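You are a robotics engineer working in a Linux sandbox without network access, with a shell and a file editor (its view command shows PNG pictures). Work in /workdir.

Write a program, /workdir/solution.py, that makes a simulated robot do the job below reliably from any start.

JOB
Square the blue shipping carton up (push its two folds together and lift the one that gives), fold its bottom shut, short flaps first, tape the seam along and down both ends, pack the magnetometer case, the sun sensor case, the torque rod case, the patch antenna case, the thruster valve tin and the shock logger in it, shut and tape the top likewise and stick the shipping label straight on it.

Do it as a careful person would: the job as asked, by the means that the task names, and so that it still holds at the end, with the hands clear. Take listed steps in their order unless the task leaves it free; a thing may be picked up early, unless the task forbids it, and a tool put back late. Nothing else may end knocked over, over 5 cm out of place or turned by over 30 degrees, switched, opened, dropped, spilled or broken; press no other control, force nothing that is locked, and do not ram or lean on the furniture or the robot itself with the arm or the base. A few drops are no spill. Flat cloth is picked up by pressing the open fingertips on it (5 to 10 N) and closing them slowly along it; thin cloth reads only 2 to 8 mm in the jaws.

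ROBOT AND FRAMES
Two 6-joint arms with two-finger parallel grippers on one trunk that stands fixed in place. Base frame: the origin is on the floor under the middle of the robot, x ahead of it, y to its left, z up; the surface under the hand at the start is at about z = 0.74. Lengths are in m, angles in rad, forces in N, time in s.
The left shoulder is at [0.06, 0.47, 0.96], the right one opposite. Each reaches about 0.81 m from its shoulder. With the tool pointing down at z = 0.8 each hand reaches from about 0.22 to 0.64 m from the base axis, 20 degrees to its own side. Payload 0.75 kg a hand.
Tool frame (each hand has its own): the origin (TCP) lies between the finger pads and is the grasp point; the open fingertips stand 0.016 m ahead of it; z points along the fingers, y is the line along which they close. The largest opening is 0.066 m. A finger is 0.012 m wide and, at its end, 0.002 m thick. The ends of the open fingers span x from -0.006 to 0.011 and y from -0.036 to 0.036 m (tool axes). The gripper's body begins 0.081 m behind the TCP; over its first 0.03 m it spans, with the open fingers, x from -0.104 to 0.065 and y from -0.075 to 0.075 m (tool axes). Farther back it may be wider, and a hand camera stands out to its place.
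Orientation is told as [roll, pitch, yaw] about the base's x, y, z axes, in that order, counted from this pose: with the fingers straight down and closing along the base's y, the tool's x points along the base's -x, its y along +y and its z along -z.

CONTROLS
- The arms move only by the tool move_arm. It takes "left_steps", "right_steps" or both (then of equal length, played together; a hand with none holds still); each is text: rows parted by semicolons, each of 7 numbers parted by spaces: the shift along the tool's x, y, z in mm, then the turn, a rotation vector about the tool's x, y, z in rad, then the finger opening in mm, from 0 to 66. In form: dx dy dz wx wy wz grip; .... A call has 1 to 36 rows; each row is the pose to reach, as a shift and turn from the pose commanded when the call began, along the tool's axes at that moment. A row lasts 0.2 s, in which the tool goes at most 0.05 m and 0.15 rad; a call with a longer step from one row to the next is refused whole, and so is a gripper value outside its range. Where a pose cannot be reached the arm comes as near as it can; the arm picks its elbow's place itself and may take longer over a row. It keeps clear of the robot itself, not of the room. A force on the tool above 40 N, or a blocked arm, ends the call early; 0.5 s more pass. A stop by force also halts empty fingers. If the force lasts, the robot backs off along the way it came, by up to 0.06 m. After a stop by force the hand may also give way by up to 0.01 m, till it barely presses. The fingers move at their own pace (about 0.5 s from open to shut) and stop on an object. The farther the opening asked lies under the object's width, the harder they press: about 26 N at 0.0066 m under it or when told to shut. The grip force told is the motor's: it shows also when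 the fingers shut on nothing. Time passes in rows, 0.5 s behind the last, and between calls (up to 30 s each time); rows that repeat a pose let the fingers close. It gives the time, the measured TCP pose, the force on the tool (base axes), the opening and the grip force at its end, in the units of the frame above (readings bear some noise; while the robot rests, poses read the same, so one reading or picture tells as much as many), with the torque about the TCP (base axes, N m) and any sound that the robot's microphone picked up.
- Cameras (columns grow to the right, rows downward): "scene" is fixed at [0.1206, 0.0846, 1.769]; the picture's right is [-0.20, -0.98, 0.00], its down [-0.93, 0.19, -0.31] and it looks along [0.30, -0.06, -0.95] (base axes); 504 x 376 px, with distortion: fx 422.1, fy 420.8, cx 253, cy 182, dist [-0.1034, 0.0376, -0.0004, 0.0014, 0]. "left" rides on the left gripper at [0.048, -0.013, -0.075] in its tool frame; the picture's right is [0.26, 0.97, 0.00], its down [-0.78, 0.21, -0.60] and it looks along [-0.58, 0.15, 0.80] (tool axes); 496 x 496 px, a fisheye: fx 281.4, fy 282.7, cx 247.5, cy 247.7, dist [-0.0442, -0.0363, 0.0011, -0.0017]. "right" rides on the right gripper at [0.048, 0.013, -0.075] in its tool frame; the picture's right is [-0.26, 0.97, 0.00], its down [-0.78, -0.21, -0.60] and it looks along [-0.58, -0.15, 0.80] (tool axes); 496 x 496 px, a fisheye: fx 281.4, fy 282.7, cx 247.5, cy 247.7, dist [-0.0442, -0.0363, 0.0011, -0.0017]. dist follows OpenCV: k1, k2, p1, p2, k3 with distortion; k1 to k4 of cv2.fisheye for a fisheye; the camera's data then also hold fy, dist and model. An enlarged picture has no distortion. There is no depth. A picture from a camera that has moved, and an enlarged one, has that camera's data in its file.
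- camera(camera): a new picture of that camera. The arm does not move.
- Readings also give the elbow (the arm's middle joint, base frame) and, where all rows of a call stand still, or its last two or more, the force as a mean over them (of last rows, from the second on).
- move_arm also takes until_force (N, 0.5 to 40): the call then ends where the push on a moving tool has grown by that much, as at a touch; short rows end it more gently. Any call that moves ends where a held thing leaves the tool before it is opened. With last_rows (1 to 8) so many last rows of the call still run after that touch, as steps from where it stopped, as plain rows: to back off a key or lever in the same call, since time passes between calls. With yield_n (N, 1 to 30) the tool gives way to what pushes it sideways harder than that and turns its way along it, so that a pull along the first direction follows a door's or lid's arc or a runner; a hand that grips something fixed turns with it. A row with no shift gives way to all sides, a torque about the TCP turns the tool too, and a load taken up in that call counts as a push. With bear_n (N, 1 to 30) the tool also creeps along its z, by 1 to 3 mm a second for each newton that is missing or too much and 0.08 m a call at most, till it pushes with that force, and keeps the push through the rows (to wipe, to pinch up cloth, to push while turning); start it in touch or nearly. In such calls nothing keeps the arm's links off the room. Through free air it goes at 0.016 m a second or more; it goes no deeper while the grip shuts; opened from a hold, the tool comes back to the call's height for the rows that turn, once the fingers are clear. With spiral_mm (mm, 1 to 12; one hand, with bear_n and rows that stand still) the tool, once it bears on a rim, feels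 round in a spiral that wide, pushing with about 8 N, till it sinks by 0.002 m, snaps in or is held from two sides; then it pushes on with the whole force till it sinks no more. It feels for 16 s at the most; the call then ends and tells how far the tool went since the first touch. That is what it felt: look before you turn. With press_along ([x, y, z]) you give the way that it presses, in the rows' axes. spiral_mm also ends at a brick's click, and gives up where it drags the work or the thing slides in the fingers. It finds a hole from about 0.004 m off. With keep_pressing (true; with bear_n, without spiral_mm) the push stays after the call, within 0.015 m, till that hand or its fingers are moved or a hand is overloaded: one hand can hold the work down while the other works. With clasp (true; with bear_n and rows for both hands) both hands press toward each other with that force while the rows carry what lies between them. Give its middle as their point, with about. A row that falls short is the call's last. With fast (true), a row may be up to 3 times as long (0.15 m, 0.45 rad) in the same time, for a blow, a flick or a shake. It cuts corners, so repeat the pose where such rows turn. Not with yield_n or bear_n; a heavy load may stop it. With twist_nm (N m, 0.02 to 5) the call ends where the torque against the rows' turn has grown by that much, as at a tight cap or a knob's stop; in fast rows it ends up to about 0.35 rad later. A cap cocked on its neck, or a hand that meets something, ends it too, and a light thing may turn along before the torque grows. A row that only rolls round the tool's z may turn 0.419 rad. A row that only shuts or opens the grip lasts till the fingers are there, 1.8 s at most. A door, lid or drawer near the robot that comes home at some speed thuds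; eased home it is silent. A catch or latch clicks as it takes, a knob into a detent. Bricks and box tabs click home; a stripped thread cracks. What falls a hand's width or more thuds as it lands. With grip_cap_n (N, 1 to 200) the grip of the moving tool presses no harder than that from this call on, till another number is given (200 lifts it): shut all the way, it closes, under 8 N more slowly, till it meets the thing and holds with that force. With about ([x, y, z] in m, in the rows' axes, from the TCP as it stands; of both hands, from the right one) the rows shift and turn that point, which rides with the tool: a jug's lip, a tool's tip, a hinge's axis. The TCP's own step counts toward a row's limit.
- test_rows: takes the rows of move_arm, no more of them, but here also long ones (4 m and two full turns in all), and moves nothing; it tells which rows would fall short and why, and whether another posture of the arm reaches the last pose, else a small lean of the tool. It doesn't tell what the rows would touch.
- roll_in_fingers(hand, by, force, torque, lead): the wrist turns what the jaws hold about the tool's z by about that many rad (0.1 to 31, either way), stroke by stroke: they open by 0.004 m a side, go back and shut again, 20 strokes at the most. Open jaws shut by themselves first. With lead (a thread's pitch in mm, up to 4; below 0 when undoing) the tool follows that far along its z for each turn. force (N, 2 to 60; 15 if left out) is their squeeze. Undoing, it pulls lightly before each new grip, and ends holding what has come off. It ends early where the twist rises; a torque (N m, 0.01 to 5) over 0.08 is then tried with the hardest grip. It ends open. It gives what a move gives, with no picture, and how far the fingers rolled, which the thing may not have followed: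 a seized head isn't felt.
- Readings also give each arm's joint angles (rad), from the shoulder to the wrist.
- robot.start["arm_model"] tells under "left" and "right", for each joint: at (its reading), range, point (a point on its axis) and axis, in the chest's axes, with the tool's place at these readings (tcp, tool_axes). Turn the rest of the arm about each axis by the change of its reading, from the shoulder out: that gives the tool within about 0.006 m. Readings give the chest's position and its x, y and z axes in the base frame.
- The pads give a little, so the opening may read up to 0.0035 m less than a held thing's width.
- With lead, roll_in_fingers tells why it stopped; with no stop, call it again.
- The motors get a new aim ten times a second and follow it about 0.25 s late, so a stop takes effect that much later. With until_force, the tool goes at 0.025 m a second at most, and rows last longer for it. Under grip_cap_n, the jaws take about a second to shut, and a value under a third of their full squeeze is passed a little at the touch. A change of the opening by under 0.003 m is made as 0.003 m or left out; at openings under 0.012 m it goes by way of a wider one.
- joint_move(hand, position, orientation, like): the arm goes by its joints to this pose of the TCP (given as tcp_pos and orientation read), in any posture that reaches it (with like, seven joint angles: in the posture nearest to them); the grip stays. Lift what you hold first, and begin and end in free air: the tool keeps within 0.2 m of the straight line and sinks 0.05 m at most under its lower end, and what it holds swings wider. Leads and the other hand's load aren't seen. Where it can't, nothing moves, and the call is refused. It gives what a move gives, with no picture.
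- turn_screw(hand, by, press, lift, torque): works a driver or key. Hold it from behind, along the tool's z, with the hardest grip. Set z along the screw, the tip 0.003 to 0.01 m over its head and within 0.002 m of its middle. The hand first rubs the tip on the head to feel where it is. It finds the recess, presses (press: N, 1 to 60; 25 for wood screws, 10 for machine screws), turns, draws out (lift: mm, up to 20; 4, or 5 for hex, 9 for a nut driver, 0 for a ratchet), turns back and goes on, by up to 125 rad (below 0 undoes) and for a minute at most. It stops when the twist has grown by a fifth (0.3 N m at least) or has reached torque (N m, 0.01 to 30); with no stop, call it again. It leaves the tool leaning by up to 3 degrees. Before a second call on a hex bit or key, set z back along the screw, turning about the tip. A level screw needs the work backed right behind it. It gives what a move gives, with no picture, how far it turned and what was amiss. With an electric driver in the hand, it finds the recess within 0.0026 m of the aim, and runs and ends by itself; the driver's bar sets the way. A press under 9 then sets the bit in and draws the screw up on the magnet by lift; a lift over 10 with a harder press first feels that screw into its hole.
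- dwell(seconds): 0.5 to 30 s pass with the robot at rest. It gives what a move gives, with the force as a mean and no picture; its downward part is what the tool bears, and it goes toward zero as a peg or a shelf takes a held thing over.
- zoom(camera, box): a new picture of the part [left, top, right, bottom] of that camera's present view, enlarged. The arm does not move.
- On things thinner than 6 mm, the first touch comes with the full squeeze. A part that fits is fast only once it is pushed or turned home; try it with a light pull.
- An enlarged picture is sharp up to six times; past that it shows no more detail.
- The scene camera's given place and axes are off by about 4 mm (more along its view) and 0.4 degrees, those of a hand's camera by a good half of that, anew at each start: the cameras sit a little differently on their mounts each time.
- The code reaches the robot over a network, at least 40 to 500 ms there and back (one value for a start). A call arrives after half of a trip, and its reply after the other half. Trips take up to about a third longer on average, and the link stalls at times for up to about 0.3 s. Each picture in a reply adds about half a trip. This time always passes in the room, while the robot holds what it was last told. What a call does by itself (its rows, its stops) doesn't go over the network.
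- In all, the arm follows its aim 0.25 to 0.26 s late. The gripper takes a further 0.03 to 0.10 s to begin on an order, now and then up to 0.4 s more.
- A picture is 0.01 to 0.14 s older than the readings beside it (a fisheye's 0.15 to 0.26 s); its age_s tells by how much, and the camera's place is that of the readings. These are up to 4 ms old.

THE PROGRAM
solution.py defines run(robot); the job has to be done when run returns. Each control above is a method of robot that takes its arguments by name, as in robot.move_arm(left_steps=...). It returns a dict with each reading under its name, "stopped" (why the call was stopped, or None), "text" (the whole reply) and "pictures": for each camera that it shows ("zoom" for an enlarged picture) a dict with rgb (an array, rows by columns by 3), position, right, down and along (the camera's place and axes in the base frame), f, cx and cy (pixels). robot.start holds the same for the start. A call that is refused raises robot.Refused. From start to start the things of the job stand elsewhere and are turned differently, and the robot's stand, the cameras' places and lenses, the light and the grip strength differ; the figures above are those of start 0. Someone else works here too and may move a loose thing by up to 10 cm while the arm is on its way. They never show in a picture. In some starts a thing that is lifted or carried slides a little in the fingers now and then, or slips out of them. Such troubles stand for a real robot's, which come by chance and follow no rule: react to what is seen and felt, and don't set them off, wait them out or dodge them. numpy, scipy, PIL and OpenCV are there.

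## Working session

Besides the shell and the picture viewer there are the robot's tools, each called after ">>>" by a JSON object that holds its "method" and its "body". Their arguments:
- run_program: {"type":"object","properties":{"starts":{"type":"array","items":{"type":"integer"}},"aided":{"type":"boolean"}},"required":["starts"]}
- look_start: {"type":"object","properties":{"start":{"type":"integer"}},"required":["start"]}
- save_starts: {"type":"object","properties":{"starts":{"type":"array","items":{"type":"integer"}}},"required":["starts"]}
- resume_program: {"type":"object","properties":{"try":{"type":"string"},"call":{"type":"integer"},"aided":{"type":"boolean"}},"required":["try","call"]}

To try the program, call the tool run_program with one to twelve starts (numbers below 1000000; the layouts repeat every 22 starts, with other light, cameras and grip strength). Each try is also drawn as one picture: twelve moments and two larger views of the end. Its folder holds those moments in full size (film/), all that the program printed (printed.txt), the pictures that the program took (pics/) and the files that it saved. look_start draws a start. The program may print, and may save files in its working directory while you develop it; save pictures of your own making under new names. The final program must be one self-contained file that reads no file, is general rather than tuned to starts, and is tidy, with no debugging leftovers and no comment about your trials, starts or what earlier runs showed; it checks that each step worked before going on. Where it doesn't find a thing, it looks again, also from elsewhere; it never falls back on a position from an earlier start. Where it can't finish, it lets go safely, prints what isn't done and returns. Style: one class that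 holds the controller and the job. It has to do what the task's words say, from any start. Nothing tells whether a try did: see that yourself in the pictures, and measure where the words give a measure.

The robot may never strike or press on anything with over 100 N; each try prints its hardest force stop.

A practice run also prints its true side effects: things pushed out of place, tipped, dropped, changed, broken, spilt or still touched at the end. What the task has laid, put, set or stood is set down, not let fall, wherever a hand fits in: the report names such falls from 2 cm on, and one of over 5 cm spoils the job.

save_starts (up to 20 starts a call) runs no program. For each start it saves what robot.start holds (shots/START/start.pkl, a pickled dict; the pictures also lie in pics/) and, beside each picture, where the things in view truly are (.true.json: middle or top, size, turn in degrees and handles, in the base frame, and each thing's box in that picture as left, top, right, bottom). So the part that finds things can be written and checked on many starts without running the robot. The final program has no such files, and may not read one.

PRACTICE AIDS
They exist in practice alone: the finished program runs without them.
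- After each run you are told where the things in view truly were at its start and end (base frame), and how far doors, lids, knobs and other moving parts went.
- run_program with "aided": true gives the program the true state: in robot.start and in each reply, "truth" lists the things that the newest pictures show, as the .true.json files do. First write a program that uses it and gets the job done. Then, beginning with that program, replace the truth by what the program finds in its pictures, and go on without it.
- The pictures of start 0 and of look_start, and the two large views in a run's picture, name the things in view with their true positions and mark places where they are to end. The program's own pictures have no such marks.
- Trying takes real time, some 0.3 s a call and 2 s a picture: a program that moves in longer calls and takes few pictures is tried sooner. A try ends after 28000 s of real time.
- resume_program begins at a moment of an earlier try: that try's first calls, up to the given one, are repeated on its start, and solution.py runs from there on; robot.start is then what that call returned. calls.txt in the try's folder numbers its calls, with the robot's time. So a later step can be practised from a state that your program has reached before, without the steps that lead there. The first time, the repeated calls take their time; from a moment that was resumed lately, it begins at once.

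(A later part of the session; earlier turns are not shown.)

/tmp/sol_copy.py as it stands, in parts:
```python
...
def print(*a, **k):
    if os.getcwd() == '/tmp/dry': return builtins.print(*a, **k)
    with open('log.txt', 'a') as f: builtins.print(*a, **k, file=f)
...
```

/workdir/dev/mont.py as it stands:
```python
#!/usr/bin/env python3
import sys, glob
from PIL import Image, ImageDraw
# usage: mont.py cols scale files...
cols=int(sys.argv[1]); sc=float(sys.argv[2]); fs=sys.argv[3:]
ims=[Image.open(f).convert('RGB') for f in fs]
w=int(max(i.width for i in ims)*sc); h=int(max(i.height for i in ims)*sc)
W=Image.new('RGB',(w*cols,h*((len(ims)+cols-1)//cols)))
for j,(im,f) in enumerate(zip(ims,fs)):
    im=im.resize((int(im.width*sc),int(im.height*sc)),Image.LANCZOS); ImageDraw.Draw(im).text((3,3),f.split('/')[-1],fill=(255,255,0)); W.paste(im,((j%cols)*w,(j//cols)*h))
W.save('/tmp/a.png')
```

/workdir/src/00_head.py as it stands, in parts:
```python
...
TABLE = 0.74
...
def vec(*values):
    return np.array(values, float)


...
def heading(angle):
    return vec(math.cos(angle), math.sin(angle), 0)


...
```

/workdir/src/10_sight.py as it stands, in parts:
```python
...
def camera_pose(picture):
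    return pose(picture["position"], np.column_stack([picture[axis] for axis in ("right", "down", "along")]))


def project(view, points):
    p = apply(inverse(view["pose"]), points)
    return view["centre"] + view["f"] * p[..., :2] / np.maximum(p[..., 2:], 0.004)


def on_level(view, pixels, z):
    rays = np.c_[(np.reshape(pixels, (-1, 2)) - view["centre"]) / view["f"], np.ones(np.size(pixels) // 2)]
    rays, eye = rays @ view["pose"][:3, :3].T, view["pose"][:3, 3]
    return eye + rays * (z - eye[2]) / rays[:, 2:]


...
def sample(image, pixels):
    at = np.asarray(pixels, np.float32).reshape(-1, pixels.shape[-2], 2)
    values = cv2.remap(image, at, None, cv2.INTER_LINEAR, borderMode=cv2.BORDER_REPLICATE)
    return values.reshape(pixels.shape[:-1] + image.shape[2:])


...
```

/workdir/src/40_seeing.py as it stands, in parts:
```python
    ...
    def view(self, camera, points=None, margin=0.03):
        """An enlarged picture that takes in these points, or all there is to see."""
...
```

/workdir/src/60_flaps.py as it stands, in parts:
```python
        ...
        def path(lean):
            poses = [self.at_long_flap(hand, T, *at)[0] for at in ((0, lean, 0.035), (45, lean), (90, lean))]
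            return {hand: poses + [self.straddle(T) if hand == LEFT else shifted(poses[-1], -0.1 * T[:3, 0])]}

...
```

```bash
cd /workdir/runs/107_start60; python3 /workdir/dev/mont.py 3 0.8 f0398_thruster.png f0402_thruster.png $(ls f041*_thruster.png f042*_thruster.png | head -4); grep -n "thruster" log.txt | sed -n 1,40p; sed -n 1,118p /workdir/src/dev.py
```

```text
9:  [14] fit thruster scene 0.94 [0.295 0.201 0.756] 0.0  
31:  [45] fit thruster scene 0.58 [0.296 0.202 0.756] 0.0  
81:  easiest take the thruster valve tin ['T', 0.048, 0] {'l': (0.62, [-0.9, 0.1, 2.3, 0.0, 0.6, -1.7])}
117:  [130] fit thruster scene 0.58 [0.296 0.201 0.756] 0.0  
147:  [163] fit thruster scene 0.88 [0.299 0.204 0.756] 0.0  
242:  [266] fit thruster scene 0.45 [0.297 0.202 0.756] 0.0  
243:  [267] fit thruster scene 0.94 [0.299 0.203 0.756] 0.0  
250:  [268] fit thruster scene 0.49 [0.297 0.202 0.756] 0.0  
251:  [269] fit thruster scene 0.94 [0.299 0.203 0.756] 0.0  
258:  easiest take the thruster valve tin ['T', 0.048, 0] {'l': (0.64, [-0.9, 0.1, 2.3, 0.0, 0.6, -1.7])}
274:  [287] fit thruster scene 0.50 [0.298 0.203 0.756] 0.0  
275:  [288] fit thruster scene 0.95 [0.299 0.203 0.756] 0.0  
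293:  [306] fit thruster scene 0.48 [0.297 0.203 0.756] 0.0  
294:  [307] fit thruster scene 0.97 [0.299 0.203 0.756] 0.0  
378:== 12 pack the thruster valve tin
379:  [398] fit thruster scene 0.33 [0.299 0.204 0.756] 0.0  
380:  easiest take the thruster valve tin ['T', 0.048, -24] {'l': (0.61, [-0.5, 0.2, 2.2, -0.7, 0.8, 2.4])}
381:  [402] fit thruster left 0.46 [0.299 0.204 0.756] 0.0  [-1.   0.2  0.   1.8 -1.2 -3. ]
382:  [403] fit thruster scene 0.34 [0.299 0.203 0.756] 0.0  
383:  [405] fit thruster scene 0.34 [0.299 0.204 0.756] 0.0  
384:  [407] fit thruster scene 0.32 [0.199 0.114 0.756] 0.0  
385:  [408] fit thruster scene 0.15 [0.202 0.063 0.756] 0.0  
386:  [409] fit thruster scene 0.05 [0.23  0.083 0.756] 0.0  
387:  [411] fit thruster scene 0.38 [0.2   0.114 0.756] 0.0  
388:  [412] fit thruster scene 0.15 [0.199 0.064 0.756] 0.0  
389:  [413] fit thruster scene 0.00 [0.388 0.113 0.756] 0.0  
390:  [418] fit thruster left 0.23 [0.294 0.194 0.756] 0.0  [-1.   0.3  0.1  1.9 -1.4 -3. ]
391:  [420] fit thruster left 0.21 [0.219 0.188 0.756] 0.0  [-1.   0.3  0.   1.9 -1.4 -3. ]
392:  [422] fit thruster left 0.09 [0.203 0.161 0.756] 0.0  [-1.   0.3  0.1  1.9 -1.4 -3. ]
393:  [427] fit thruster left 0.07 [0.205 0.084 0.756] 0.0  [-1.   0.3  0.1  1.9 -1.4 -3. ]
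394:  [429] fit thruster left 0.29 [0.304 0.191 0.756] 0.0  [-1.   0.3  0.1  1.9 -1.4 -3. ]
395:  [431] fit thruster left 0.24 [0.219 0.134 0.756] 0.0  [-1.   0.3  0.1  1.9 -1.4 -3. ]
396:  [436] fit thruster left 0.00 [0.165 0.157 0.756] 0.0  [-1.   0.3  0.1  1.9 -1.4 -3. ]
397:  [438] fit thruster left 0.14 [0.169 0.287 0.756] 0.0  [-1.   0.3  0.1  1.9 -1.4 -3. ]
398:  [440] fit thruster left 0.00 [0.167 0.221 0.756] 0.0  [-1.   0.3  0.1  1.9 -1.4 -3. ]
399:  [445] fit thruster left 0.18 [0.331 0.186 0.756] 0.0  [-1.   0.3  0.1  1.8 -1.4 -3. ]
400:  [450] fit thruster left 0.14 [0.273 0.229 0.756] 0.0  [-1.   0.3  0.1  1.9 -1.4 -3. ]
401:  [452] fit thruster left 0.18 [0.192 0.225 0.756] 0.0  [-1.   0.3  0.1  2.  -1.4 -3. ]
402:  [454] fit thruster left 0.15 [0.193 0.271 0.756] 0.0  [-1.   0.3  0.1  1.9 -1.4 -3. ]
403:  [459] fit thruster left 0.00 [0.162 0.076 0.756] 0.0  [-1.   0.3  0.1  1.9 -1.4 -3. ]


import pickle, time
from PIL import Image
np.set_printoptions(precision=3, suppress=True, linewidth=200)
import builtins, os
def print(*a, **k):
    if os.getcwd() == '/tmp/dry': return builtins.print(*a, **k)
    with open('log.txt', 'a') as f: builtins.print(*a, **k, file=f)
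NAMES = {'blue shipping carton': CARTON, 'red tape gun': GUN}
class Dev(Packer):
    def __init__(s, robot, resumed=False):
        s.n = 0; s.truth = {}; s.views = []; s.note(robot.start)
        if resumed: s.robot = robot; s.reading = robot.start
        else: super().__init__(robot)
    def note(s, r):
        for t in r.get('truth', []) or []: s.truth[NAMES.get(t['name'], t['name'].replace('blue shipping carton ', ''))] = t
    def call(s, control, **k):
        s.n += 1; r = super().call(control, **k); s.note(r)
        if 'heard' in r.get('text', ''): print('      <%d %s>' % (s.n, r.get('heard')))
        if 'out of reach' in r.get('text', ''): print('SHORT', s.n, [l for l in r['text'].split('\n') if 'out of reach' in l])
        if r.get('stopped'): s.show('STOP ' + str(r['stopped'])[:100])
        return r
    def show(s, tag=''):
        o = f"[{s.n}] t={s.reading['time']:.0f} {tag}"
        for h in HANDS:
            o += f" | {h[0]} {s.at(h)[:3,3]} e{np.round(s.lag(h)*1000).astype(int)} F{np.round(s.reading[h+'_force']).astype(int)} g{s.gap(h)*1000:.1f}" + (f"/{s.reading[h+'_grip_force']:.0f}" if s.reading[h+'_grip_force'] > 2 else '')
        print(o)
    def save(s, name):
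        pickle.dump({k: v for k, v in s.__dict__.items() if k not in ('robot', 'reading', 'views')}, open(name + '.pkl', 'wb')); print('checkpoint', name, 'call', s.n)
    def checkpoint(s, name): s.last = np.r_[s.reading['time'], s.reading['left_tcp_pos'], s.reading['right_tcp_pos']]; s.save(name)
    def restore(s, path):
        f = Packer.__new__(Packer); f.hold_still = lambda h: None
        try: Packer.__init__(f, s.robot)
        except Exception: pass
        del f.hold_still; s.__dict__.update(f.__dict__); s.__dict__.update(pickle.load(open(path, "rb")))
    def view(s, camera, points=None, margin=0.03):
        v = super().view(camera, points, margin); v['n'] = s.n; s.views.append(v); return v
    def drawn(s, name, view, state):
        v = dict(view, pose=s.true_camera(view, state)[0]); im = v['rgb'].copy(); im[v['hidden'] > 0] += np.uint8([25, 0, 0]) * (im[v['hidden'] > 0] < 200)
        b = s.boxes(name, state, True); e, sh, _ = rim(v, b)
        for u in project(v, rim_points(b, e, sh)): cv2.circle(im, tuple(np.round(u * 8).astype(int).tolist()), 8, (0, 255, 0), -1, shift=3)
        return im
    def fit(s, name, view, reach):
        r = super().fit(name, view, reach); T = s.where(name, r[1])
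        if getattr(s, 'quiet', 0): return r
        Image.fromarray(s.drawn(name, view, r[1])).save(f"f{view['n']:04d}_{name.split()[0]}.png")
        print(f"  [{view['n']}] fit {name.split()[0]} {view['camera']} {r[0]:.2f} {T[:3,3]} {math.degrees(azimuth(T[:3,0])):.1f}", np.round(np.degrees(r[1][PART[FOLDS]])) if name == CARTON else '', np.round(np.degrees(r[1][PART['zero', view['camera']]] + r[1][PART['play', view['camera']]]), 1) if view['camera'] in HANDS else '')
        return r
    def shot(s, name, cam=SCENE, p=None, r=0.22):
        v = s.view(cam, p, r)
        if name: Image.fromarray(v['rgb']).save(name + '.png')
        return v
    def told(s, tag=''):
        c = s.truth.get(CARTON); g = s.truth.get(GUN)
        print(tag, 'truth', c and (c['centre'], c['yaw'], c['tilt']), ' '.join(''.join(w[0] for w in k.split()) + f"={v['now']:.0f}" for k, v in s.truth.items() if 'now' in v), *(('gun', g['centre'], g['yaw'], g['tilt']) if g and getattr(s, 'gunlog', 0) else ()))
    def rep(s, name=None, p=(0.38, -0.02, 0.9), r=0.22): s.show(); s.shot(name, SCENE, p, r); s.told(name or '')
    def move(s, paths, speed=0.15, rest=0, **o):
        r = super().move(paths, speed, rest, **o); s.show('mv'); return r
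    def easiest(s, what, *a, **k):
        r = super().easiest(what, *a, **k); print('  easiest', what, r[0], {h: np.round(q, 1) for h, q in r[1].items()}); return r
import traceback, re, glob, json
def stages(robot, *steps, load=None):
    s = Dev(robot, bool(load))
    if load:
        st = re.search(r'start(\d+)', os.environ.get('DRY', '') or os.getcwd()); st = st and st.group(1)
        for f in sorted(glob.glob(f'/workdir/runs/*/{load}.pkl'))[::-1]:
            d = pickle.load(open(f, 'rb'))
            if os.environ.get('DRY') and f'start{st}/' in f or not os.environ.get('DRY') and np.allclose(d['last'][1:], np.r_[robot.start['left_tcp_pos'], robot.start['right_tcp_pos']], atol=0.002) and abs(d['last'][0] - robot.start['time']) < 31: s.restore(f); print('from', f); break
        else: raise SystemExit('no checkpoint')
        if os.environ.get('DRY'): s.call('dwell', seconds=0.5)
    try:
        for i, step in enumerate(steps):
            print('==', getattr(step, '__name__', step)); s.whys = 0 if i == len(steps) - 1 - int(os.environ.get('BACK', 0)) or not os.environ.get('DRY') else 99
            if isinstance(step, str) and step[0] == '>': s.last = np.r_[s.reading['time'], s.reading['left_tcp_pos'], s.reading['right_tcp_pos']]; s.save(step[1:])
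            elif isinstance(step, str): getattr(s, step)(); s.told()
            else: step(s); s.told()
    except Exception: print(traceback.format_exc()[-900:])
    s.show('end'); return s
def why(s, hand, poses, *but, opening=None):
    o = []
    for q in postures(hand, poses[0]):
        w = dict(room=9, reach=9, bend=9, gap=(9, ''))
        for i, T in enumerate(poses):
            q = solve(hand, T, q)
            if q is None: w['lost'] = i; break
            b = arm_balls(hand, q, s.grip[hand] if opening is None else opening, *s.held[hand])
            g = min([(round(clearance(b, x), 3), n[:6], i) for n, x in {**s.fixtures, **{n: s.boxes(n) for n in s.base}}.items() if n not in but])
            w.update(room=round(min(w['room'], joint_room(q)), 2), reach=round(min(w['reach'], spare_reach(hand, T)), 3), bend=round(min(w['bend'], abs(q[4])), 2), gap=min(w['gap'], g))
        o.append(str(w).replace('np.float64', ''))
    return ' || '.join(o)
def brief(c): return [brief(v) for v in c] if isinstance(c, tuple) else c if isinstance(c, str) else 'T' if np.ndim(c) > 1 else np.round(c, 3).tolist()
def easiest_dev(s, what, choices, paths, *but, **k):
    choices = list(choices)
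    try: r = Packer.easiest(s, what, choices, paths, *but, **k)
    except Failed:
        if k.get('least') or not what and not os.environ.get('THEN') or os.environ.get('WHAT', '') not in what: raise
        s.whys = getattr(s, 'whys', 0) + 1
        for c in choices[::1 + len(choices) // int(os.environ.get('WHY', 4))] * (s.whys <= int(os.environ.get('WHYS', 0 if os.environ.get('DRY') else 2))):
            for h, p in paths(c).items(): print('   why', brief(c), h, why(s, h, p, *but, opening=k.get('opening')))
        raise
    if not what: return r
    e = {h: round(rehearse(h, p, s.room(h, *HANDS, *but, opening=k.get('opening'), laden=k.get('laden', True)), r[1][h])[0], 2) for h, p in paths(r[0]).items()}
    s.lines = getattr(s, 'lines', {}); s.lines[what, tuple(r[1])] = ('  easiest', what, brief(r[0]), {h[0]: (float(e[h]), np.round(q, 1).tolist()) for h, q in r[1].items()}); return r
Dev.easiest = easiest_dev

def travel_dev(s, *a, **k):
    for l in getattr(s, 'lines', {}).values(): print(*l)
    s.lines = {}; return Packer.travel(s, *a, **k)
Dev.travel = travel_dev

def upper_side_dev(s, T):
    r = Packer.upper_side(s, T); view = s.views[-1]
    middle = upright((*placed(T, s.hull())[0, 0, :2], TABLE + 0.18), azimuth(T[:3, 0]))
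    top = apply(middle, level_grid((-0.09, -0.066), (0.09, 0.066), 0.003, 0))
    print('  UPPER', r, 'expected', round(T[2, 2]), [round(float(sample(likeness(name, view), project(view, top)).mean()), 3) for name in (TAPE, LABEL)])
    return r
Dev.upper_side = upper_side_dev
```

View /tmp/a.png

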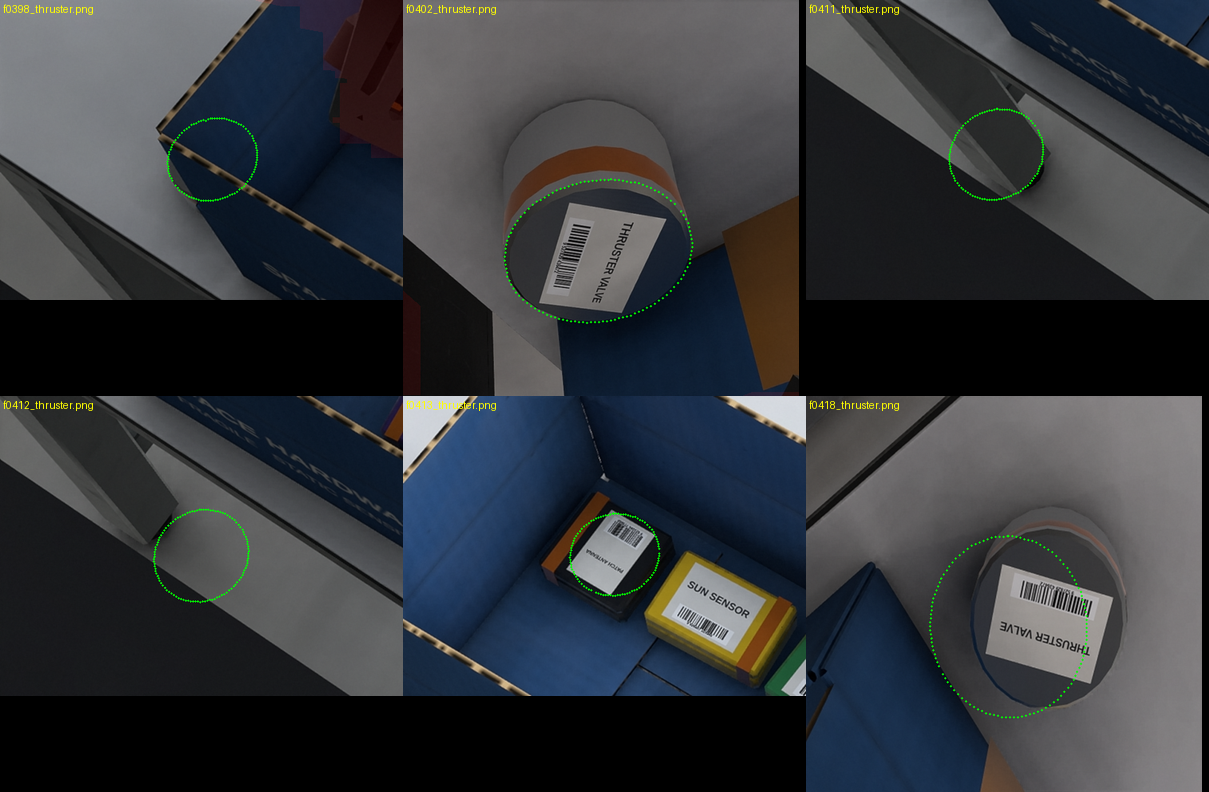

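```bash
cd /workdir/runs/107_start60; ls pics | head -8; ls pics | wc -l; ls pics | grep -E "^(39[0-9]|40[0-9])"; cat pics/$(ls pics | grep json | sed -n 5p); sed -n 1,8p calls.txt; df -h /workdir | tail -1; ls /workdir/runs | wc -l; cat /workdir/src/tlib.py | head -60
```

```text
000_left.json
000_left.png
000_right.json
000_right.png
000_scene.json
000_scene.png
007_zoom.json
007_zoom.png
568
391_zoom.json
391_zoom.png
392_zoom.json
392_zoom.png
393_zoom.json
393_zoom.png
394_zoom.json
394_zoom.png
396_zoom.json
396_zoom.png
397_zoom.json
397_zoom.png
401_zoom.json
401_zoom.png
406_zoom.json
406_zoom.png
{"position": [0.0991, -0.2758, 1.7798], "right": [0.5392, -0.8422, 0.0], "down": [-0.7707, -0.4934, -0.4033], "along": [0.3397, 0.2175, -0.9151], "f": 880.4, "cx": 168.6, "cy": 71.6, "age_s": 0.096}1 0.8 s joint_move
2 1.5 s joint_move
3 5.8 s move_arm
4 11.0 s move_arm
5 11.0 s zoom
6 11.4 s zoom
7 11.6 s zoom
8 11.7 s zoom
/dev/vda        252G  7.4G   74G  10% /
166
def true_gun(s):
    g = s.truth[GUN]; c = vec(*g['centre']); d = unit(vec(*g['handles'][0]) - c); w = s.where(CARTON)[:3, 1]
    e1 = unit(w - d * (w @ d)); e2 = np.cross(d, e1)
    a = min(np.radians(np.arange(-30, 30, 0.25)), key=lambda a: abs((e1 * math.cos(a) + e2 * math.sin(a))[2] - math.cos(rad(g['tilt']))) + 0.1 * abs(a))
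    return facing(c, e1 * math.cos(a) + e2 * math.sin(a), x=-d) @ upright((0, 0, 0), -math.atan2(0.017, 0.094))
def true_carton(s):
    c = s.truth['front bottom flap']; b = s.truth['back bottom flap']; T = s.where(CARTON); a = azimuth(T[:3, 0])
    m = (vec(*c['centre']) + vec(*b['centre'])) / 2
    return upright((*m[:2], T[2, 3]), a + wrap(rad(s.truth[CARTON]['yaw']) - a, math.pi))
def desc(G): return '%s lean %.0f roll %.0f yaw %.0f' % (np.round((apply(G, ROLLER) - (0, 0, TOP)) * 1000).astype(int), *np.degrees([math.atan2(-G[0, 0], -G[2, 0]), math.asin(G[2, 2]), math.asin(G[0, 2])]))
def RR(s, *points, speed=0.025, pic=None, look=True, rest=1):
    T = s.where(CARTON); Packer.move(s, {RIGHT: s.rolling(T, *points)}, speed, rest=rest)
    G = inverse(T) @ s.at(RIGHT) @ inverse(s.holds[GUN]); t = ''
    if look and not os.environ.get('DRY'):
        s.shot(pic, SCENE, apply(T, (apply(G, ROLLER)[0], 0, TOP)), 0.08 if pic else 0.25); t = '| true ' + desc(inverse(true_carton(s)) @ true_gun(s))
    print(np.round(np.multiply(points[-1], (1000, 1000, 1))).astype(int), desc(G), 'F', np.round(T[:3, :3].T @ s.reading['right_force'], 1), 'g%.1f' % (s.gap(RIGHT) * 1000), t)
def hold_now(s):
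    s.shot(None, SCENE, s.at(RIGHT)[:3, 3], 0.25)
    if os.environ.get('DRY'): return
    for tag, H in ('est', s.holds[GUN]), ('true', inverse(true_gun(s)) @ s.at(RIGHT)): print(tag, 'hold', H[:3, 3], 'pitch %.1f twist x %.1f z %.1f' % tuple(np.degrees([math.atan2(H[0, 2], -H[2, 2]), math.asin(H[2, 1]), math.asin(H[0, 1])])))
def watch(s):
    def roll(*points, **k):
        n = Packer.roll(s, *points, **k); h = list(s.heard); T = s.where(CARTON); G = inverse(T) @ s.at(RIGHT) @ inverse(s.holds[GUN]); t = ''
        if not os.environ.get('DRY') and s.truth:
            s.shot(None, SCENE, apply(T, (0, 0, TOP)), 0.35)
            try: t = '| true ' + desc(inverse(true_carton(s)) @ true_gun(s))
            except KeyError: pass
        print(np.round(np.multiply(points[-1], (1000, 1000, 1))).astype(int), desc(G), 'g%.1f' % (s.gap(RIGHT) * 1000), t, h); s.heard[:] = h; return n
    s.roll = roll
def unwatch(s): del s.roll
def look(s):
    T = s.where(CARTON); s.park(RIGHT); s.shot('c', SCENE, apply(T, (0, 0, TOP)), 0.16)
    P = T @ pointing(vec(-0.24, 0, 0.09), vec(1, 0, 0), 35, x=(-1, 0, 0))
    for turn in (0, 90, -90, 180):
        Q = P @ upright((0, 0, 0), rad(turn)); q = solve(RIGHT, Q)
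        if q is not None and s.room(RIGHT)(q) > 0.02: s.travel(RIGHT, q); s.shot('d', RIGHT, apply(T, (-0.12, 0, 0.02)), 0.06); break
def peek(s, name, point, normal, hands=HANDS, r=0.06):
    best = None; rng = np.random.default_rng(1)
    for hand in hands:
        gap = s.room(hand)
        for _ in range(400):
            d = unit(normal + rng.normal(0, 0.5, 3) + UP * 0.5); dist = rng.uniform(0.17, 0.3)
            C = facing(point + d * dist, unit(-d + rng.normal(0, 0.15, 3)), x=rng.normal(size=3)); H = C @ inverse(s.mounts[hand]); q = solve(hand, H)
            if q is None or joint_room(q) < 0.2: continue
            score = d @ normal - dist
            if (best is None or score > best[0]) and gap(q) > 0.04: best = score, hand, q
    if not best: return print('no peek')
    s.travel(best[1], best[2]); s.shot(name, best[1], point, r); s.park(best[1])
def walls(s):
    T = s.where(CARTON)
    for name, side in ('d', -1), ('e', 1): peek(s, name, apply(T, (0.123 * side, 0, 0.025)), side * T[:3, 0])
def top(s): s.shot('c', SCENE, apply(s.where(CARTON), (0, 0, TOP)), 0.16)
```

```bash
cd /workdir/runs/107_start57; grep -n "== 13" log.txt; awk '/== 13/,0' log.txt | head -30; python3 /workdir/dev/mont.py 3 0.8 $(ls f04*_shock.png | head -5) ../107_start60/f0686_thruster.png
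```

```text
410:== 13 pack the shock logger
== 13 pack the shock logger
  [437] fit shock scene 0.00 [0.469 0.224 0.75 ] 50.4  
  [439] fit shock scene 0.94 [0.324 0.128 0.75 ] 178.8  
  [440] fit carton scene 0.95 [ 0.35  -0.001  0.792] 90.4 [89.  1.  2. -0.  2.] 
Mishap: there is no room to take the shock logger.
[441] t=1108 mv | l [0.315 0.016 1.044] e[2 0 2] F[-6  8 -4] g59.4 | r [ 0.148 -0.611  1.042] e[-2  0 -1] F[ 1 -1  0] g65.9
  [443] fit shock scene 0.92 [0.323 0.128 0.75 ] 178.8  
  [444] fit carton scene 0.93 [ 0.35  -0.002  0.792] 90.5 [88.  1.  3. -0.  2.] 
Mishap: there is no room to take the shock logger.
  [445] fit shock scene 0.92 [0.323 0.128 0.75 ] 178.9  
  [446] fit carton scene 0.93 [ 0.35  -0.002  0.792] 90.5 [88.  1.  3.  0.  3.] 
Mishap: there is no room to take the shock logger.
  [447] fit shock scene 0.92 [0.322 0.128 0.75 ] 178.9  
  [448] fit carton scene 0.95 [ 0.35  -0.002  0.792] 90.5 [88.  1.  3. -0.  3.] 
Mishap: there is no room to take the shock logger.
 truth ([0.437, -0.004, 0.792], -89.0, 90) fbf=90 lbf=90 lw=92 bbf=90 bw=88 ltf=0 ftf=0 btf=1 rw=92 rbf=90 rtf=0
checkpoint s13 call 448
NOT DONE pack the shock logger
 truth ([0.437, -0.004, 0.792], -89.0, 90) fbf=90 lbf=90 lw=92 bbf=90 bw=88 ltf=0 ftf=0 btf=1 rw=92 rbf=90 rtf=0
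[448] t=1114 end | l [0.152 0.612 1.044] e[2 1 1] F[1 2 3] g59.4 | r [ 0.148 -0.611  1.042] e[-3  0 -1] F[0 0 0] g65.9
```

View /tmp/a.png

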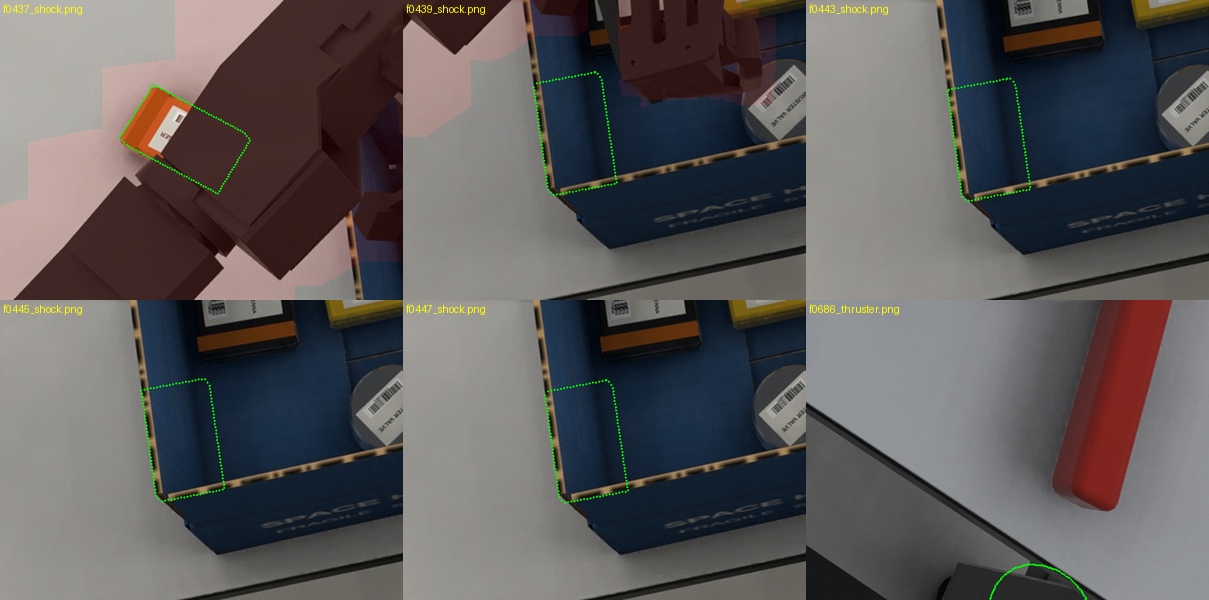

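```bash
mkdir -p /workdir/dev/tin; cd /workdir/dev; cat > tinset.py <<'E'
import glob, re, json, pickle, numpy as np, os
from PIL import Image
out = []
for log in sorted(glob.glob('/workdir/runs/*/log.txt')):
    d = os.path.dirname(log)
    if int(os.path.basename(d)[:3]) < 88: continue
    pics = sorted(glob.glob(d + '/pics/*_zoom.png')); cache = {}
    nums = np.array([int(os.path.basename(p).split('_')[0]) for p in pics])
    for m in re.finditer(r'\[(\d+)\] fit thruster (\w+) ([\d.]+) \[([^\]]+)\]', open(log).read()):
        n = int(m[1]); f = f'{d}/f{n:04d}_thruster.png'
        if not os.path.exists(f) or not len(pics): continue
        a = np.array(Image.open(f))
        for i in np.argsort(np.abs(nums - n))[:14]:
            if i not in cache: cache[i] = np.array(Image.open(pics[i]).convert('RGB'))
            b = cache[i]
            if b.shape == a.shape and (a[..., 2] == b[..., 2]).mean() > 0.9:
                out.append(dict(file=pics[i], cam=m[2], share=float(m[3]), at=np.array(m[4].split(), float), fit=f)); break
pickle.dump(out, open('tin/set.pkl', 'wb'))
for cam in ('scene', 'left', 'right'):
    s = np.array([o['share'] for o in out if o['cam'] == cam]); print(cam, len(s), np.histogram(s, np.arange(0, 1.11, 0.1))[0])
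E
timeout 500 python3 tinset.py
```

```text
scene 223 [ 3  1  0  1 19 66 35 13 11 54 20]
left 0 [0 0 0 0 0 0 0 0 0 0 0]
right 0 [0 0 0 0 0 0 0 0 0 0 0]
```

```bash
cd /workdir/runs/107_start60; python3 - <<'E'
import glob, numpy as np, json
from PIL import Image
for f in ('f0402_thruster.png','f0398_thruster.png','f0418_thruster.png','f0014_thruster.png'):
    a=np.array(Image.open(f)); print(f,a.shape)
    for p in sorted(glob.glob('pics/*_zoom.png')):
        b=Image.open(p)
        if b.size==a.shape[1::-1]:
            b=np.array(b.convert('RGB')); m=(a[...,2]==b[...,2]).mean()
            if m>0.5: print('  ',p,m)
E
```

```text
f0402_thruster.png (496, 496, 3)
   pics/453_zoom.png 0.9975895876690947
f0398_thruster.png (376, 504, 3)
   pics/449_zoom.png 0.9973404255319149
f0418_thruster.png (496, 496, 3)
   pics/469_zoom.png 0.997557069458897
f0014_thruster.png (376, 504, 3)
   pics/016_zoom.png 0.9973245947315096
```

```bash
cd /workdir/dev; sed -i 's/np.argsort(np.abs(nums - n))\[:14\]/np.argsort(np.abs(nums - n * 1.12))[:40]/' tinset.py; timeout 560 python3 tinset.py
```

```text
scene 494 [ 22   6   4  21  49 126  69  25  16 113  43]
left 100 [29 21 17  0  3  0  0  1  0 25  4]
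right 7 [7 0 0 0 0 0 0 0 0 0 0]
```

```bash
cd /workdir/dev; cat > tintest.py <<'E'
import sys, pickle, json, numpy as np, cv2
exec(open('/workdir/src/00_head.py').read() + open('/workdir/src/05_shapes.py').read() + open('/workdir/src/10_sight.py').read())
from PIL import Image
S = pickle.load(open('tin/set.pkl', 'rb'))
def load(o):
    j = json.load(open(o['file'][:-3] + 'json'))
    return dict(rgb=np.array(Image.open(o['file']).convert('RGB')), pose=camera_pose(j), f=j['f'], centre=vec(j['cx'], j['cy']))
def cands(view):
    image = cv2.GaussianBlur(view["rgb"].astype(np.float32), (0, 0), 0.7)
    value = image.min(2); z = TABLE + 0.032
    px = view['f'] / (view['pose'][2, 3] - z)
    k = lambda m: np.ones((1 + 2 * int(m * px / 2 + .5),) * 2, np.uint8)
    white = value > 0.72 * cv2.dilate(value, k(0.012))
    white &= value > 1.35 * cv2.morphologyEx(cv2.morphologyEx(value, cv2.MORPH_CLOSE, k(0.004)), cv2.MORPH_OPEN, k(0.04))
    out = []
    for c in cv2.findContours(white.astype(np.uint8), cv2.RETR_LIST, cv2.CHAIN_APPROX_SIMPLE)[0]:
        if len(c) < 4: continue
        mid, sides, a = cv2.minAreaRect(np.float32(on_level(view, c, z)[:, :2] * 1000))
        if 15 < min(sides) and max(sides) < 60:
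            ring = project(view, vec(*mid, z * 1000) / 1000 + [heading(t) * 0.022 for t in np.linspace(0, 6.28, 24)])
            col = sample(image, ring); lab = np.percentile(sample(value, c[:, 0]), 90)
            out.append((np.array(mid) / 1000, sorted(sides), np.median(col.max(1)) / lab, np.median(np.ptp(col, axis=1)) / lab))
    return out, white
if __name__ == '__main__':
    for o in S[::int(sys.argv[1])]:
        v = load(o); c, _ = cands(v)
        print(o['file'][14:], o['cam'], o['share'], 'px/mm %.2f' % (v['f'] / (v['pose'][2, 3] - 0.772) / 1000), ' | '.join('%s d%.0f %.0fx%.0f r%.2f s%.2f' % ('*' if math.dist(m, o['at'][:2]) < 0.03 else '', 1000 * math.dist(m, o['at'][:2]), *s, r, sat) for m, s, r, sat in c if math.dist(m, o['at'][:2]) < 0.03 or abs(s[0] - 25) < 4 and abs(s[1] - 35) < 4))
E
python3 tintest.py 9 | cut -c1-170
```

```text
096_start2/pics/014_zoom.png scene 0.93 px/mm 2.66 * d6 24x34 r0.41 s0.03
096_start2/pics/420_zoom.png scene 0.97 px/mm 2.66 * d7 24x34 r0.43 s0.03
096_start9/pics/336_zoom.png scene 0.98 px/mm 2.09 * d8 24x34 r0.40 s0.01
100_start0/pics/324_zoom.png scene 0.63 px/mm 0.55 * d12 24x34 r0.51 s0.06 |  d118 25x33 r0.89 s0.51
100_start11/pics/124_zoom.png scene 0.99 px/mm 2.14 * d8 24x34 r0.39 s0.02
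100_start13/pics/345_zoom.png scene 0.69 px/mm 0.46  d76 25x32 r0.80 s0.44 | * d14 24x33 r0.43 s0.01 |  d741 24x38 r0.88 s0.02
100_start14/pics/276_zoom.png scene 0.72 px/mm 0.61  d267 25x32 r0.82 s0.54 | * d11 24x33 r0.42 s0.01
100_start3/pics/079_zoom.png scene 0.98 px/mm 2.74 * d8 24x34 r0.39 s0.02
100_start6/pics/147_zoom.png scene 0.53 px/mm 0.47  d133 25x32 r0.84 s0.51 | * d4 24x33 r0.41 s0.01 |  d442 28x34 r1.13 s0.19
100_start6/pics/376_zoom.png scene 0.85 px/mm 2.66 * d3 24x34 r0.39 s0.01
100_start7/pics/107_zoom.png scene 0.92 px/mm 2.31 * d13 24x34 r0.39 s0.03
100_start9/pics/307_zoom.png scene 0.5 px/mm 0.52  d228 21x36 r0.98 s0.04 |  d169 26x33 r0.83 s0.58 | * d11 24x33 r0.47 s0.02
102_start23/pics/017_zoom.png scene 0.98 px/mm 2.32 * d2 24x33 r0.40 s0.02
102_start23/pics/418_zoom.png scene 0.97 px/mm 2.32 * d8 24x33 r0.40 s0.01
102_start24/pics/260_zoom.png scene 0.57 px/mm 0.51  d497 25x34 r1.04 s0.08 |  d195 25x33 r0.78 s0.49 | * d7 24x34 r0.44 s0.02
102_start26/pics/145_zoom.png scene 0.61 px/mm 0.50  d262 26x32 r0.89 s0.49 | * d6 24x32 r0.54 s0.05
102_start26/pics/404_zoom.png scene 0.99 px/mm 2.33 * d7 24x33 r0.44 s0.03
102_start27/pics/286_zoom.png scene 0.97 px/mm 2.39 * d2 24x34 r0.45 s0.04
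102_start29/pics/162_zoom.png scene 0.64 px/mm 0.55  d146 25x32 r0.76 s0.47 | * d10 24x34 r0.39 s0.01 |  d579 26x36 r1.17 s0.25
102_start30/pics/124_zoom.png scene 0.56 px/mm 0.53  d208 26x33 r0.88 s0.47 | * d10 24x34 r0.47 s0.03
102_start30/pics/456_zoom.png scene 0.58 px/mm 2.77 * d9 24x34 r0.39 s0.03
102_start32/pics/380_zoom.png scene 0.5 px/mm 0.48  d525 22x37 r0.99 s0.06 |  d113 26x33 r0.87 s0.43 | * d11 24x31 r0.47 s0.03
102_start32/pics/447_zoom.png scene 0.99 px/mm 2.25 * d9 24x33 r0.41 s0.02
102_start34/pics/152_zoom.png scene 0.98 px/mm 2.49 * d2 24x34 r0.36 s0.01
103_start11/pics/015_zoom.png scene 1.0 px/mm 2.12 * d3 24x34 r0.39 s0.02
104_start33/pics/172_zoom.png scene 0.59 px/mm 0.58  d198 25x33 r0.80 s0.47 | * d5 24x33 r0.51 s0.02
104_start33/pics/438_zoom.png left 1.0 px/mm 6.49 * d6 23x29 r0.49 s0.04
104_start36/pics/128_zoom.png scene 0.47 px/mm 0.60  d263 25x33 r0.84 s0.51 | * d11 24x33 r0.48 s0.01
104_start36/pics/328_zoom.png scene 0.53 px/mm 0.59  d263 25x33 r0.84 s0.51 | * d12 24x33 r0.47 s0.02
104_start37/pics/270_zoom.png scene 0.52 px/mm 0.44  d216 25x32 r0.84 s0.44 | * d8 23x33 r0.51 s0.04
104_start37/pics/411_zoom.png left 0.97 px/mm 4.77 * d9 24x34 r0.35 s0.01
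104_start40/pics/056_zoom.png scene 0.49 px/mm 0.51  d261 24x33 r0.83 s0.46 |  d248 24x35 r1.09 s0.14 | * d8 24x33 r0.49 s0.03
104_start40/pics/331_zoom.png scene 0.59 px/mm 0.50  d260 25x33 r0.85 s0.41 | * d10 23x32 r0.48 s0.03
104_start41/pics/307_zoom.png scene 0.56 px/mm 0.56  d213 25x33 r0.91 s0.50 | * d2 24x34 r0.53 s0.06
104_start44/pics/280_zoom.png scene 0.73 px/mm 0.54 * d6 24x33 r0.44 s0.03 |  d112 24x33 r0.88 s0.51 |  d505 25x35 r1.10 s0.14
104_start47/pics/132_zoom.png scene 0.95 px/mm 2.37 * d7 24x33 r0.41 s0.01
104_start47/pics/330_zoom.png scene 0.46 px/mm 0.55  d298 25x33 r0.83 s0.49 | * d6 24x33 r0.53 s0.02
104_start50/pics/169_zoom.png scene 0.48 px/mm 0.51  d144 24x32 r0.83 s0.42 | * d15 24x33 r0.52 s0.03 |  d455 24x36 r0.88 s0.10
104_start50/pics/343_zoom.png scene 0.66 px/mm 2.39  d51 23x38 r1.13 s0.07 | * d14 24x34 r0.44 s0.02
104_start53/pics/170_zoom.png scene 0.67 px/mm 0.43  d164 25x32 r0.78 s0.45 | * d7 23x34 r0.47 s0.01
107_start45/pics/015_zoom.png scene 0.95 px/mm 2.33 * d6 24x34 r0.41 s0.06
107_start45/pics/472_zoom.png left 0.95 px/mm 4.78 * d8 24x35 r0.37 s0.05
107_start48/pics/425_zoom.png scene 0.97 px/mm 2.26 * d3 24x34 r0.39 s0.02
107_start51/pics/300_zoom.png scene 0.59 px/mm 0.52  d148 25x32 r0.88 s0.54 | * d8 24x33 r0.51 s0.07
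107_start54/pics/146_zoom.png scene 0.44 px/mm 0.50  d118 25x32 r0.87 s0.43 | * d6 24x31 r0.51 s0.03
107_start54/pics/323_zoom.png scene 1.0 px/mm 2.49 * d4 24x31 r0.42 s0.03
107_start57/pics/015_zoom.png scene 0.98 px/mm 2.36  d84 26x34 r0.96 s0.69 |  d45 26x32 r0.97 s0.06 | * d8 24x34 r0.41 s0.02
107_start57/pics/344_zoom.png scene 0.45 px/mm 0.48  d73 26x34 r0.93 s0.45 | * d20 24x33 r0.52 s0.04
107_start60/pics/054_zoom.png scene 0.58 px/mm 0.54 * d7 24x33 r0.44 s0.02 |  d350 25x32 r0.83 s0.45
107_start60/pics/352_zoom.png scene 0.48 px/mm 0.50 * d9 24x31 r0.46 s0.02 |  d349 23x32 r0.82 s0.41
107_start60/pics/462_zoom.png scene 0.38 px/mm 2.52 
107_start60/pics/487_zoom.png left 0.0 px/mm 3.88 
107_start60/pics/515_zoom.png left 0.15 px/mm 2.41 
107_start60/pics/546_zoom.png scene 0.35 px/mm 2.45 * d25 19x42 r0.32 s0.06
107_start60/pics/561_zoom.png scene 0.27 px/mm 2.51 
107_start60/pics/586_zoom.png left 0.0 px/mm 2.64 
107_start60/pics/613_zoom.png left 0.0 px/mm 3.19 
107_start60/pics/645_zoom.png scene 0.0 px/mm 2.56 * d12 28x41 r0.17 s0.04
107_start60/pics/659_zoom.png scene 0.33 px/mm 2.51 
107_start60/pics/684_zoom.png left 0.14 px/mm 2.38 
107_start60/pics/712_zoom.png left 0.0 px/mm 2.65 
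107_start60/pics/745_zoom.png scene 0.0 px/mm 2.41 
107_start60/pics/764_zoom.png right 0.0 px/mm 6.43 
107_start60/pics/782_zoom.png right 0.0 px/mm 6.50 
107_start61/pics/297_zoom.png scene 0.99 px/mm 2.35  d119 21x39 r1.06 s0.05 | * d10 24x34 r0.39 s0.02
107_start75/pics/016_zoom.png scene 0.99 px/mm 2.29 * d4 24x34 r0.42 s0.01
107_start75/pics/316_zoom.png scene 0.61 px/mm 0.42  d160 25x33 r0.81 s0.40 | * d10 25x33 r0.49 s0.01
```

```bash
cd /workdir/dev; cat > tin2.py <<'E'
from tintest import *
miss = []; extra = 0
for o in S:
    v = load(o); c, w = cands(v)
    good = [(m, s, r, sat) for m, s, r, sat in c if abs(s[0] - 24) < 4 and abs(s[1] - 33) < 5 and 0.25 < r < 0.65 and sat < 0.2]
    near = [g for g in good if math.dist(g[0], o['at'][:2]) < 0.035]
    if len(good) > len(near) and '107_start60' not in o['file']: print('extra', o['file'], o['share'], [(np.round(g[0], 3), np.round(g[1]), round(g[2], 2)) for g in good], o['at'])
    if '107_start60' in o['file'] and o['cam'] != 'scene' and good: print('  60:', o['file'], o['share'], [(np.round(g[0], 3), np.round(g[1]), round(g[2], 2), round(g[3], 2)) for g in good])
    if not near and o['share'] > 0.4 and o['at'][1] > -0.6: miss.append(o); print('MISS', o['file'], o['cam'], o['share'], [(np.round(s), round(r, 2), round(sat, 2)) for m, s, r, sat in c if math.dist(m, o['at'][:2]) < 0.035])
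print(len(miss), len(S)); open('/tmp/miss.txt', 'w').write(' '.join(o['fit'] for o in miss))
E
python3 tin2.py | cut -c1-230; python3 mont.py 4 0.55 $(cut -d' ' -f1-16 /tmp/miss.txt)
```

```text
MISS /workdir/runs/100_start0/pics/439_zoom.png scene 0.48 [(array([35., 52.]), np.float32(0.44), np.float32(0.06))]
extra /workdir/runs/100_start13/pics/175_zoom.png 0.55 [(array([0.566, 0.226]), array([24., 33.]), np.float32(0.44)), (array([ 0.616, -0.089]), array([28., 38.]), np.float32(0.54))] [0.553 0.224 0.756]
MISS /workdir/runs/103_start4/pics/015_zoom.png scene 0.96 []
MISS /workdir/runs/104_start39/pics/015_zoom.png scene 0.99 []
MISS /workdir/runs/104_start39/pics/057_zoom.png scene 1.0 [(array([19., 22.]), np.float32(1.08), np.float32(0.09))]
MISS /workdir/runs/104_start39/pics/160_zoom.png scene 1.0 []
extra /workdir/runs/104_start44/pics/055_zoom.png 0.73 [(array([0.302, 0.314]), array([24., 34.]), np.float32(0.45)), (array([0.654, 0.11 ]), array([27., 33.]), np.float32(0.6))] [0.295 0.316 0.756]
extra /workdir/runs/107_start54/pics/446_zoom.png 0.0 [(array([0.713, 0.205]), array([24., 30.]), np.float32(0.43))] [0.647 0.143 0.756]
extra /workdir/runs/107_start57/pics/185_zoom.png 0.49 [(array([0.563, 0.24 ]), array([25., 33.]), np.float32(0.55)), (array([ 0.613, -0.066]), array([25., 29.]), np.float32(0.62))] [0.548 0.227 0.756]
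MISS /workdir/runs/107_start60/pics/196_zoom.png scene 0.88 []
  60: /workdir/runs/107_start60/pics/453_zoom.png 0.46 [(array([0.296, 0.196]), array([26., 38.]), np.float32(0.39), np.float32(0.1))]
  60: /workdir/runs/107_start60/pics/469_zoom.png 0.23 [(array([0.287, 0.206]), array([24., 34.]), np.float32(0.37), np.float32(0.03))]
  60: /workdir/runs/107_start60/pics/497_zoom.png 0.18 [(array([0.287, 0.209]), array([24., 35.]), np.float32(0.37), np.float32(0.02))]
  60: /workdir/runs/107_start60/pics/502_zoom.png 0.14 [(array([0.282, 0.2  ]), array([24., 35.]), np.float32(0.36), np.float32(0.06))]
MISS /workdir/runs/107_start60/pics/547_zoom.png scene 0.41 []
  60: /workdir/runs/107_start60/pics/551_zoom.png 0.47 [(array([0.296, 0.196]), array([26., 38.]), np.float32(0.38), np.float32(0.09))]
  60: /workdir/runs/107_start60/pics/568_zoom.png 0.25 [(array([0.287, 0.205]), array([24., 34.]), np.float32(0.38), np.float32(0.03))]
  60: /workdir/runs/107_start60/pics/588_zoom.png 0.14 [(array([0.189, 0.362]), array([25., 28.]), np.float32(0.38), np.float32(0.03))]
  60: /workdir/runs/107_start60/pics/595_zoom.png 0.2 [(array([0.287, 0.209]), array([24., 35.]), np.float32(0.37), np.float32(0.02))]
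  60: /workdir/runs/107_start60/pics/600_zoom.png 0.13 [(array([0.282, 0.2  ]), array([24., 35.]), np.float32(0.35), np.float32(0.06))]
MISS /workdir/runs/107_start60/pics/644_zoom.png scene 0.43 []
  60: /workdir/runs/107_start60/pics/650_zoom.png 0.47 [(array([0.296, 0.196]), array([26., 38.]), np.float32(0.4), np.float32(0.1))]
  60: /workdir/runs/107_start60/pics/666_zoom.png 0.26 [(array([0.287, 0.206]), array([24., 34.]), np.float32(0.37), np.float32(0.02))]
  60: /workdir/runs/107_start60/pics/693_zoom.png 0.17 [(array([0.287, 0.209]), array([24., 35.]), np.float32(0.37), np.float32(0.02))]
  60: /workdir/runs/107_start60/pics/701_zoom.png 0.15 [(array([0.281, 0.2  ]), array([24., 35.]), np.float32(0.36), np.float32(0.05))]
extra /workdir/runs/107_start75/pics/442_zoom.png 0.0 [(array([0.61 , 0.241]), array([24., 34.]), np.float32(0.41))] [0.595 0.185 0.756]
8 601
```

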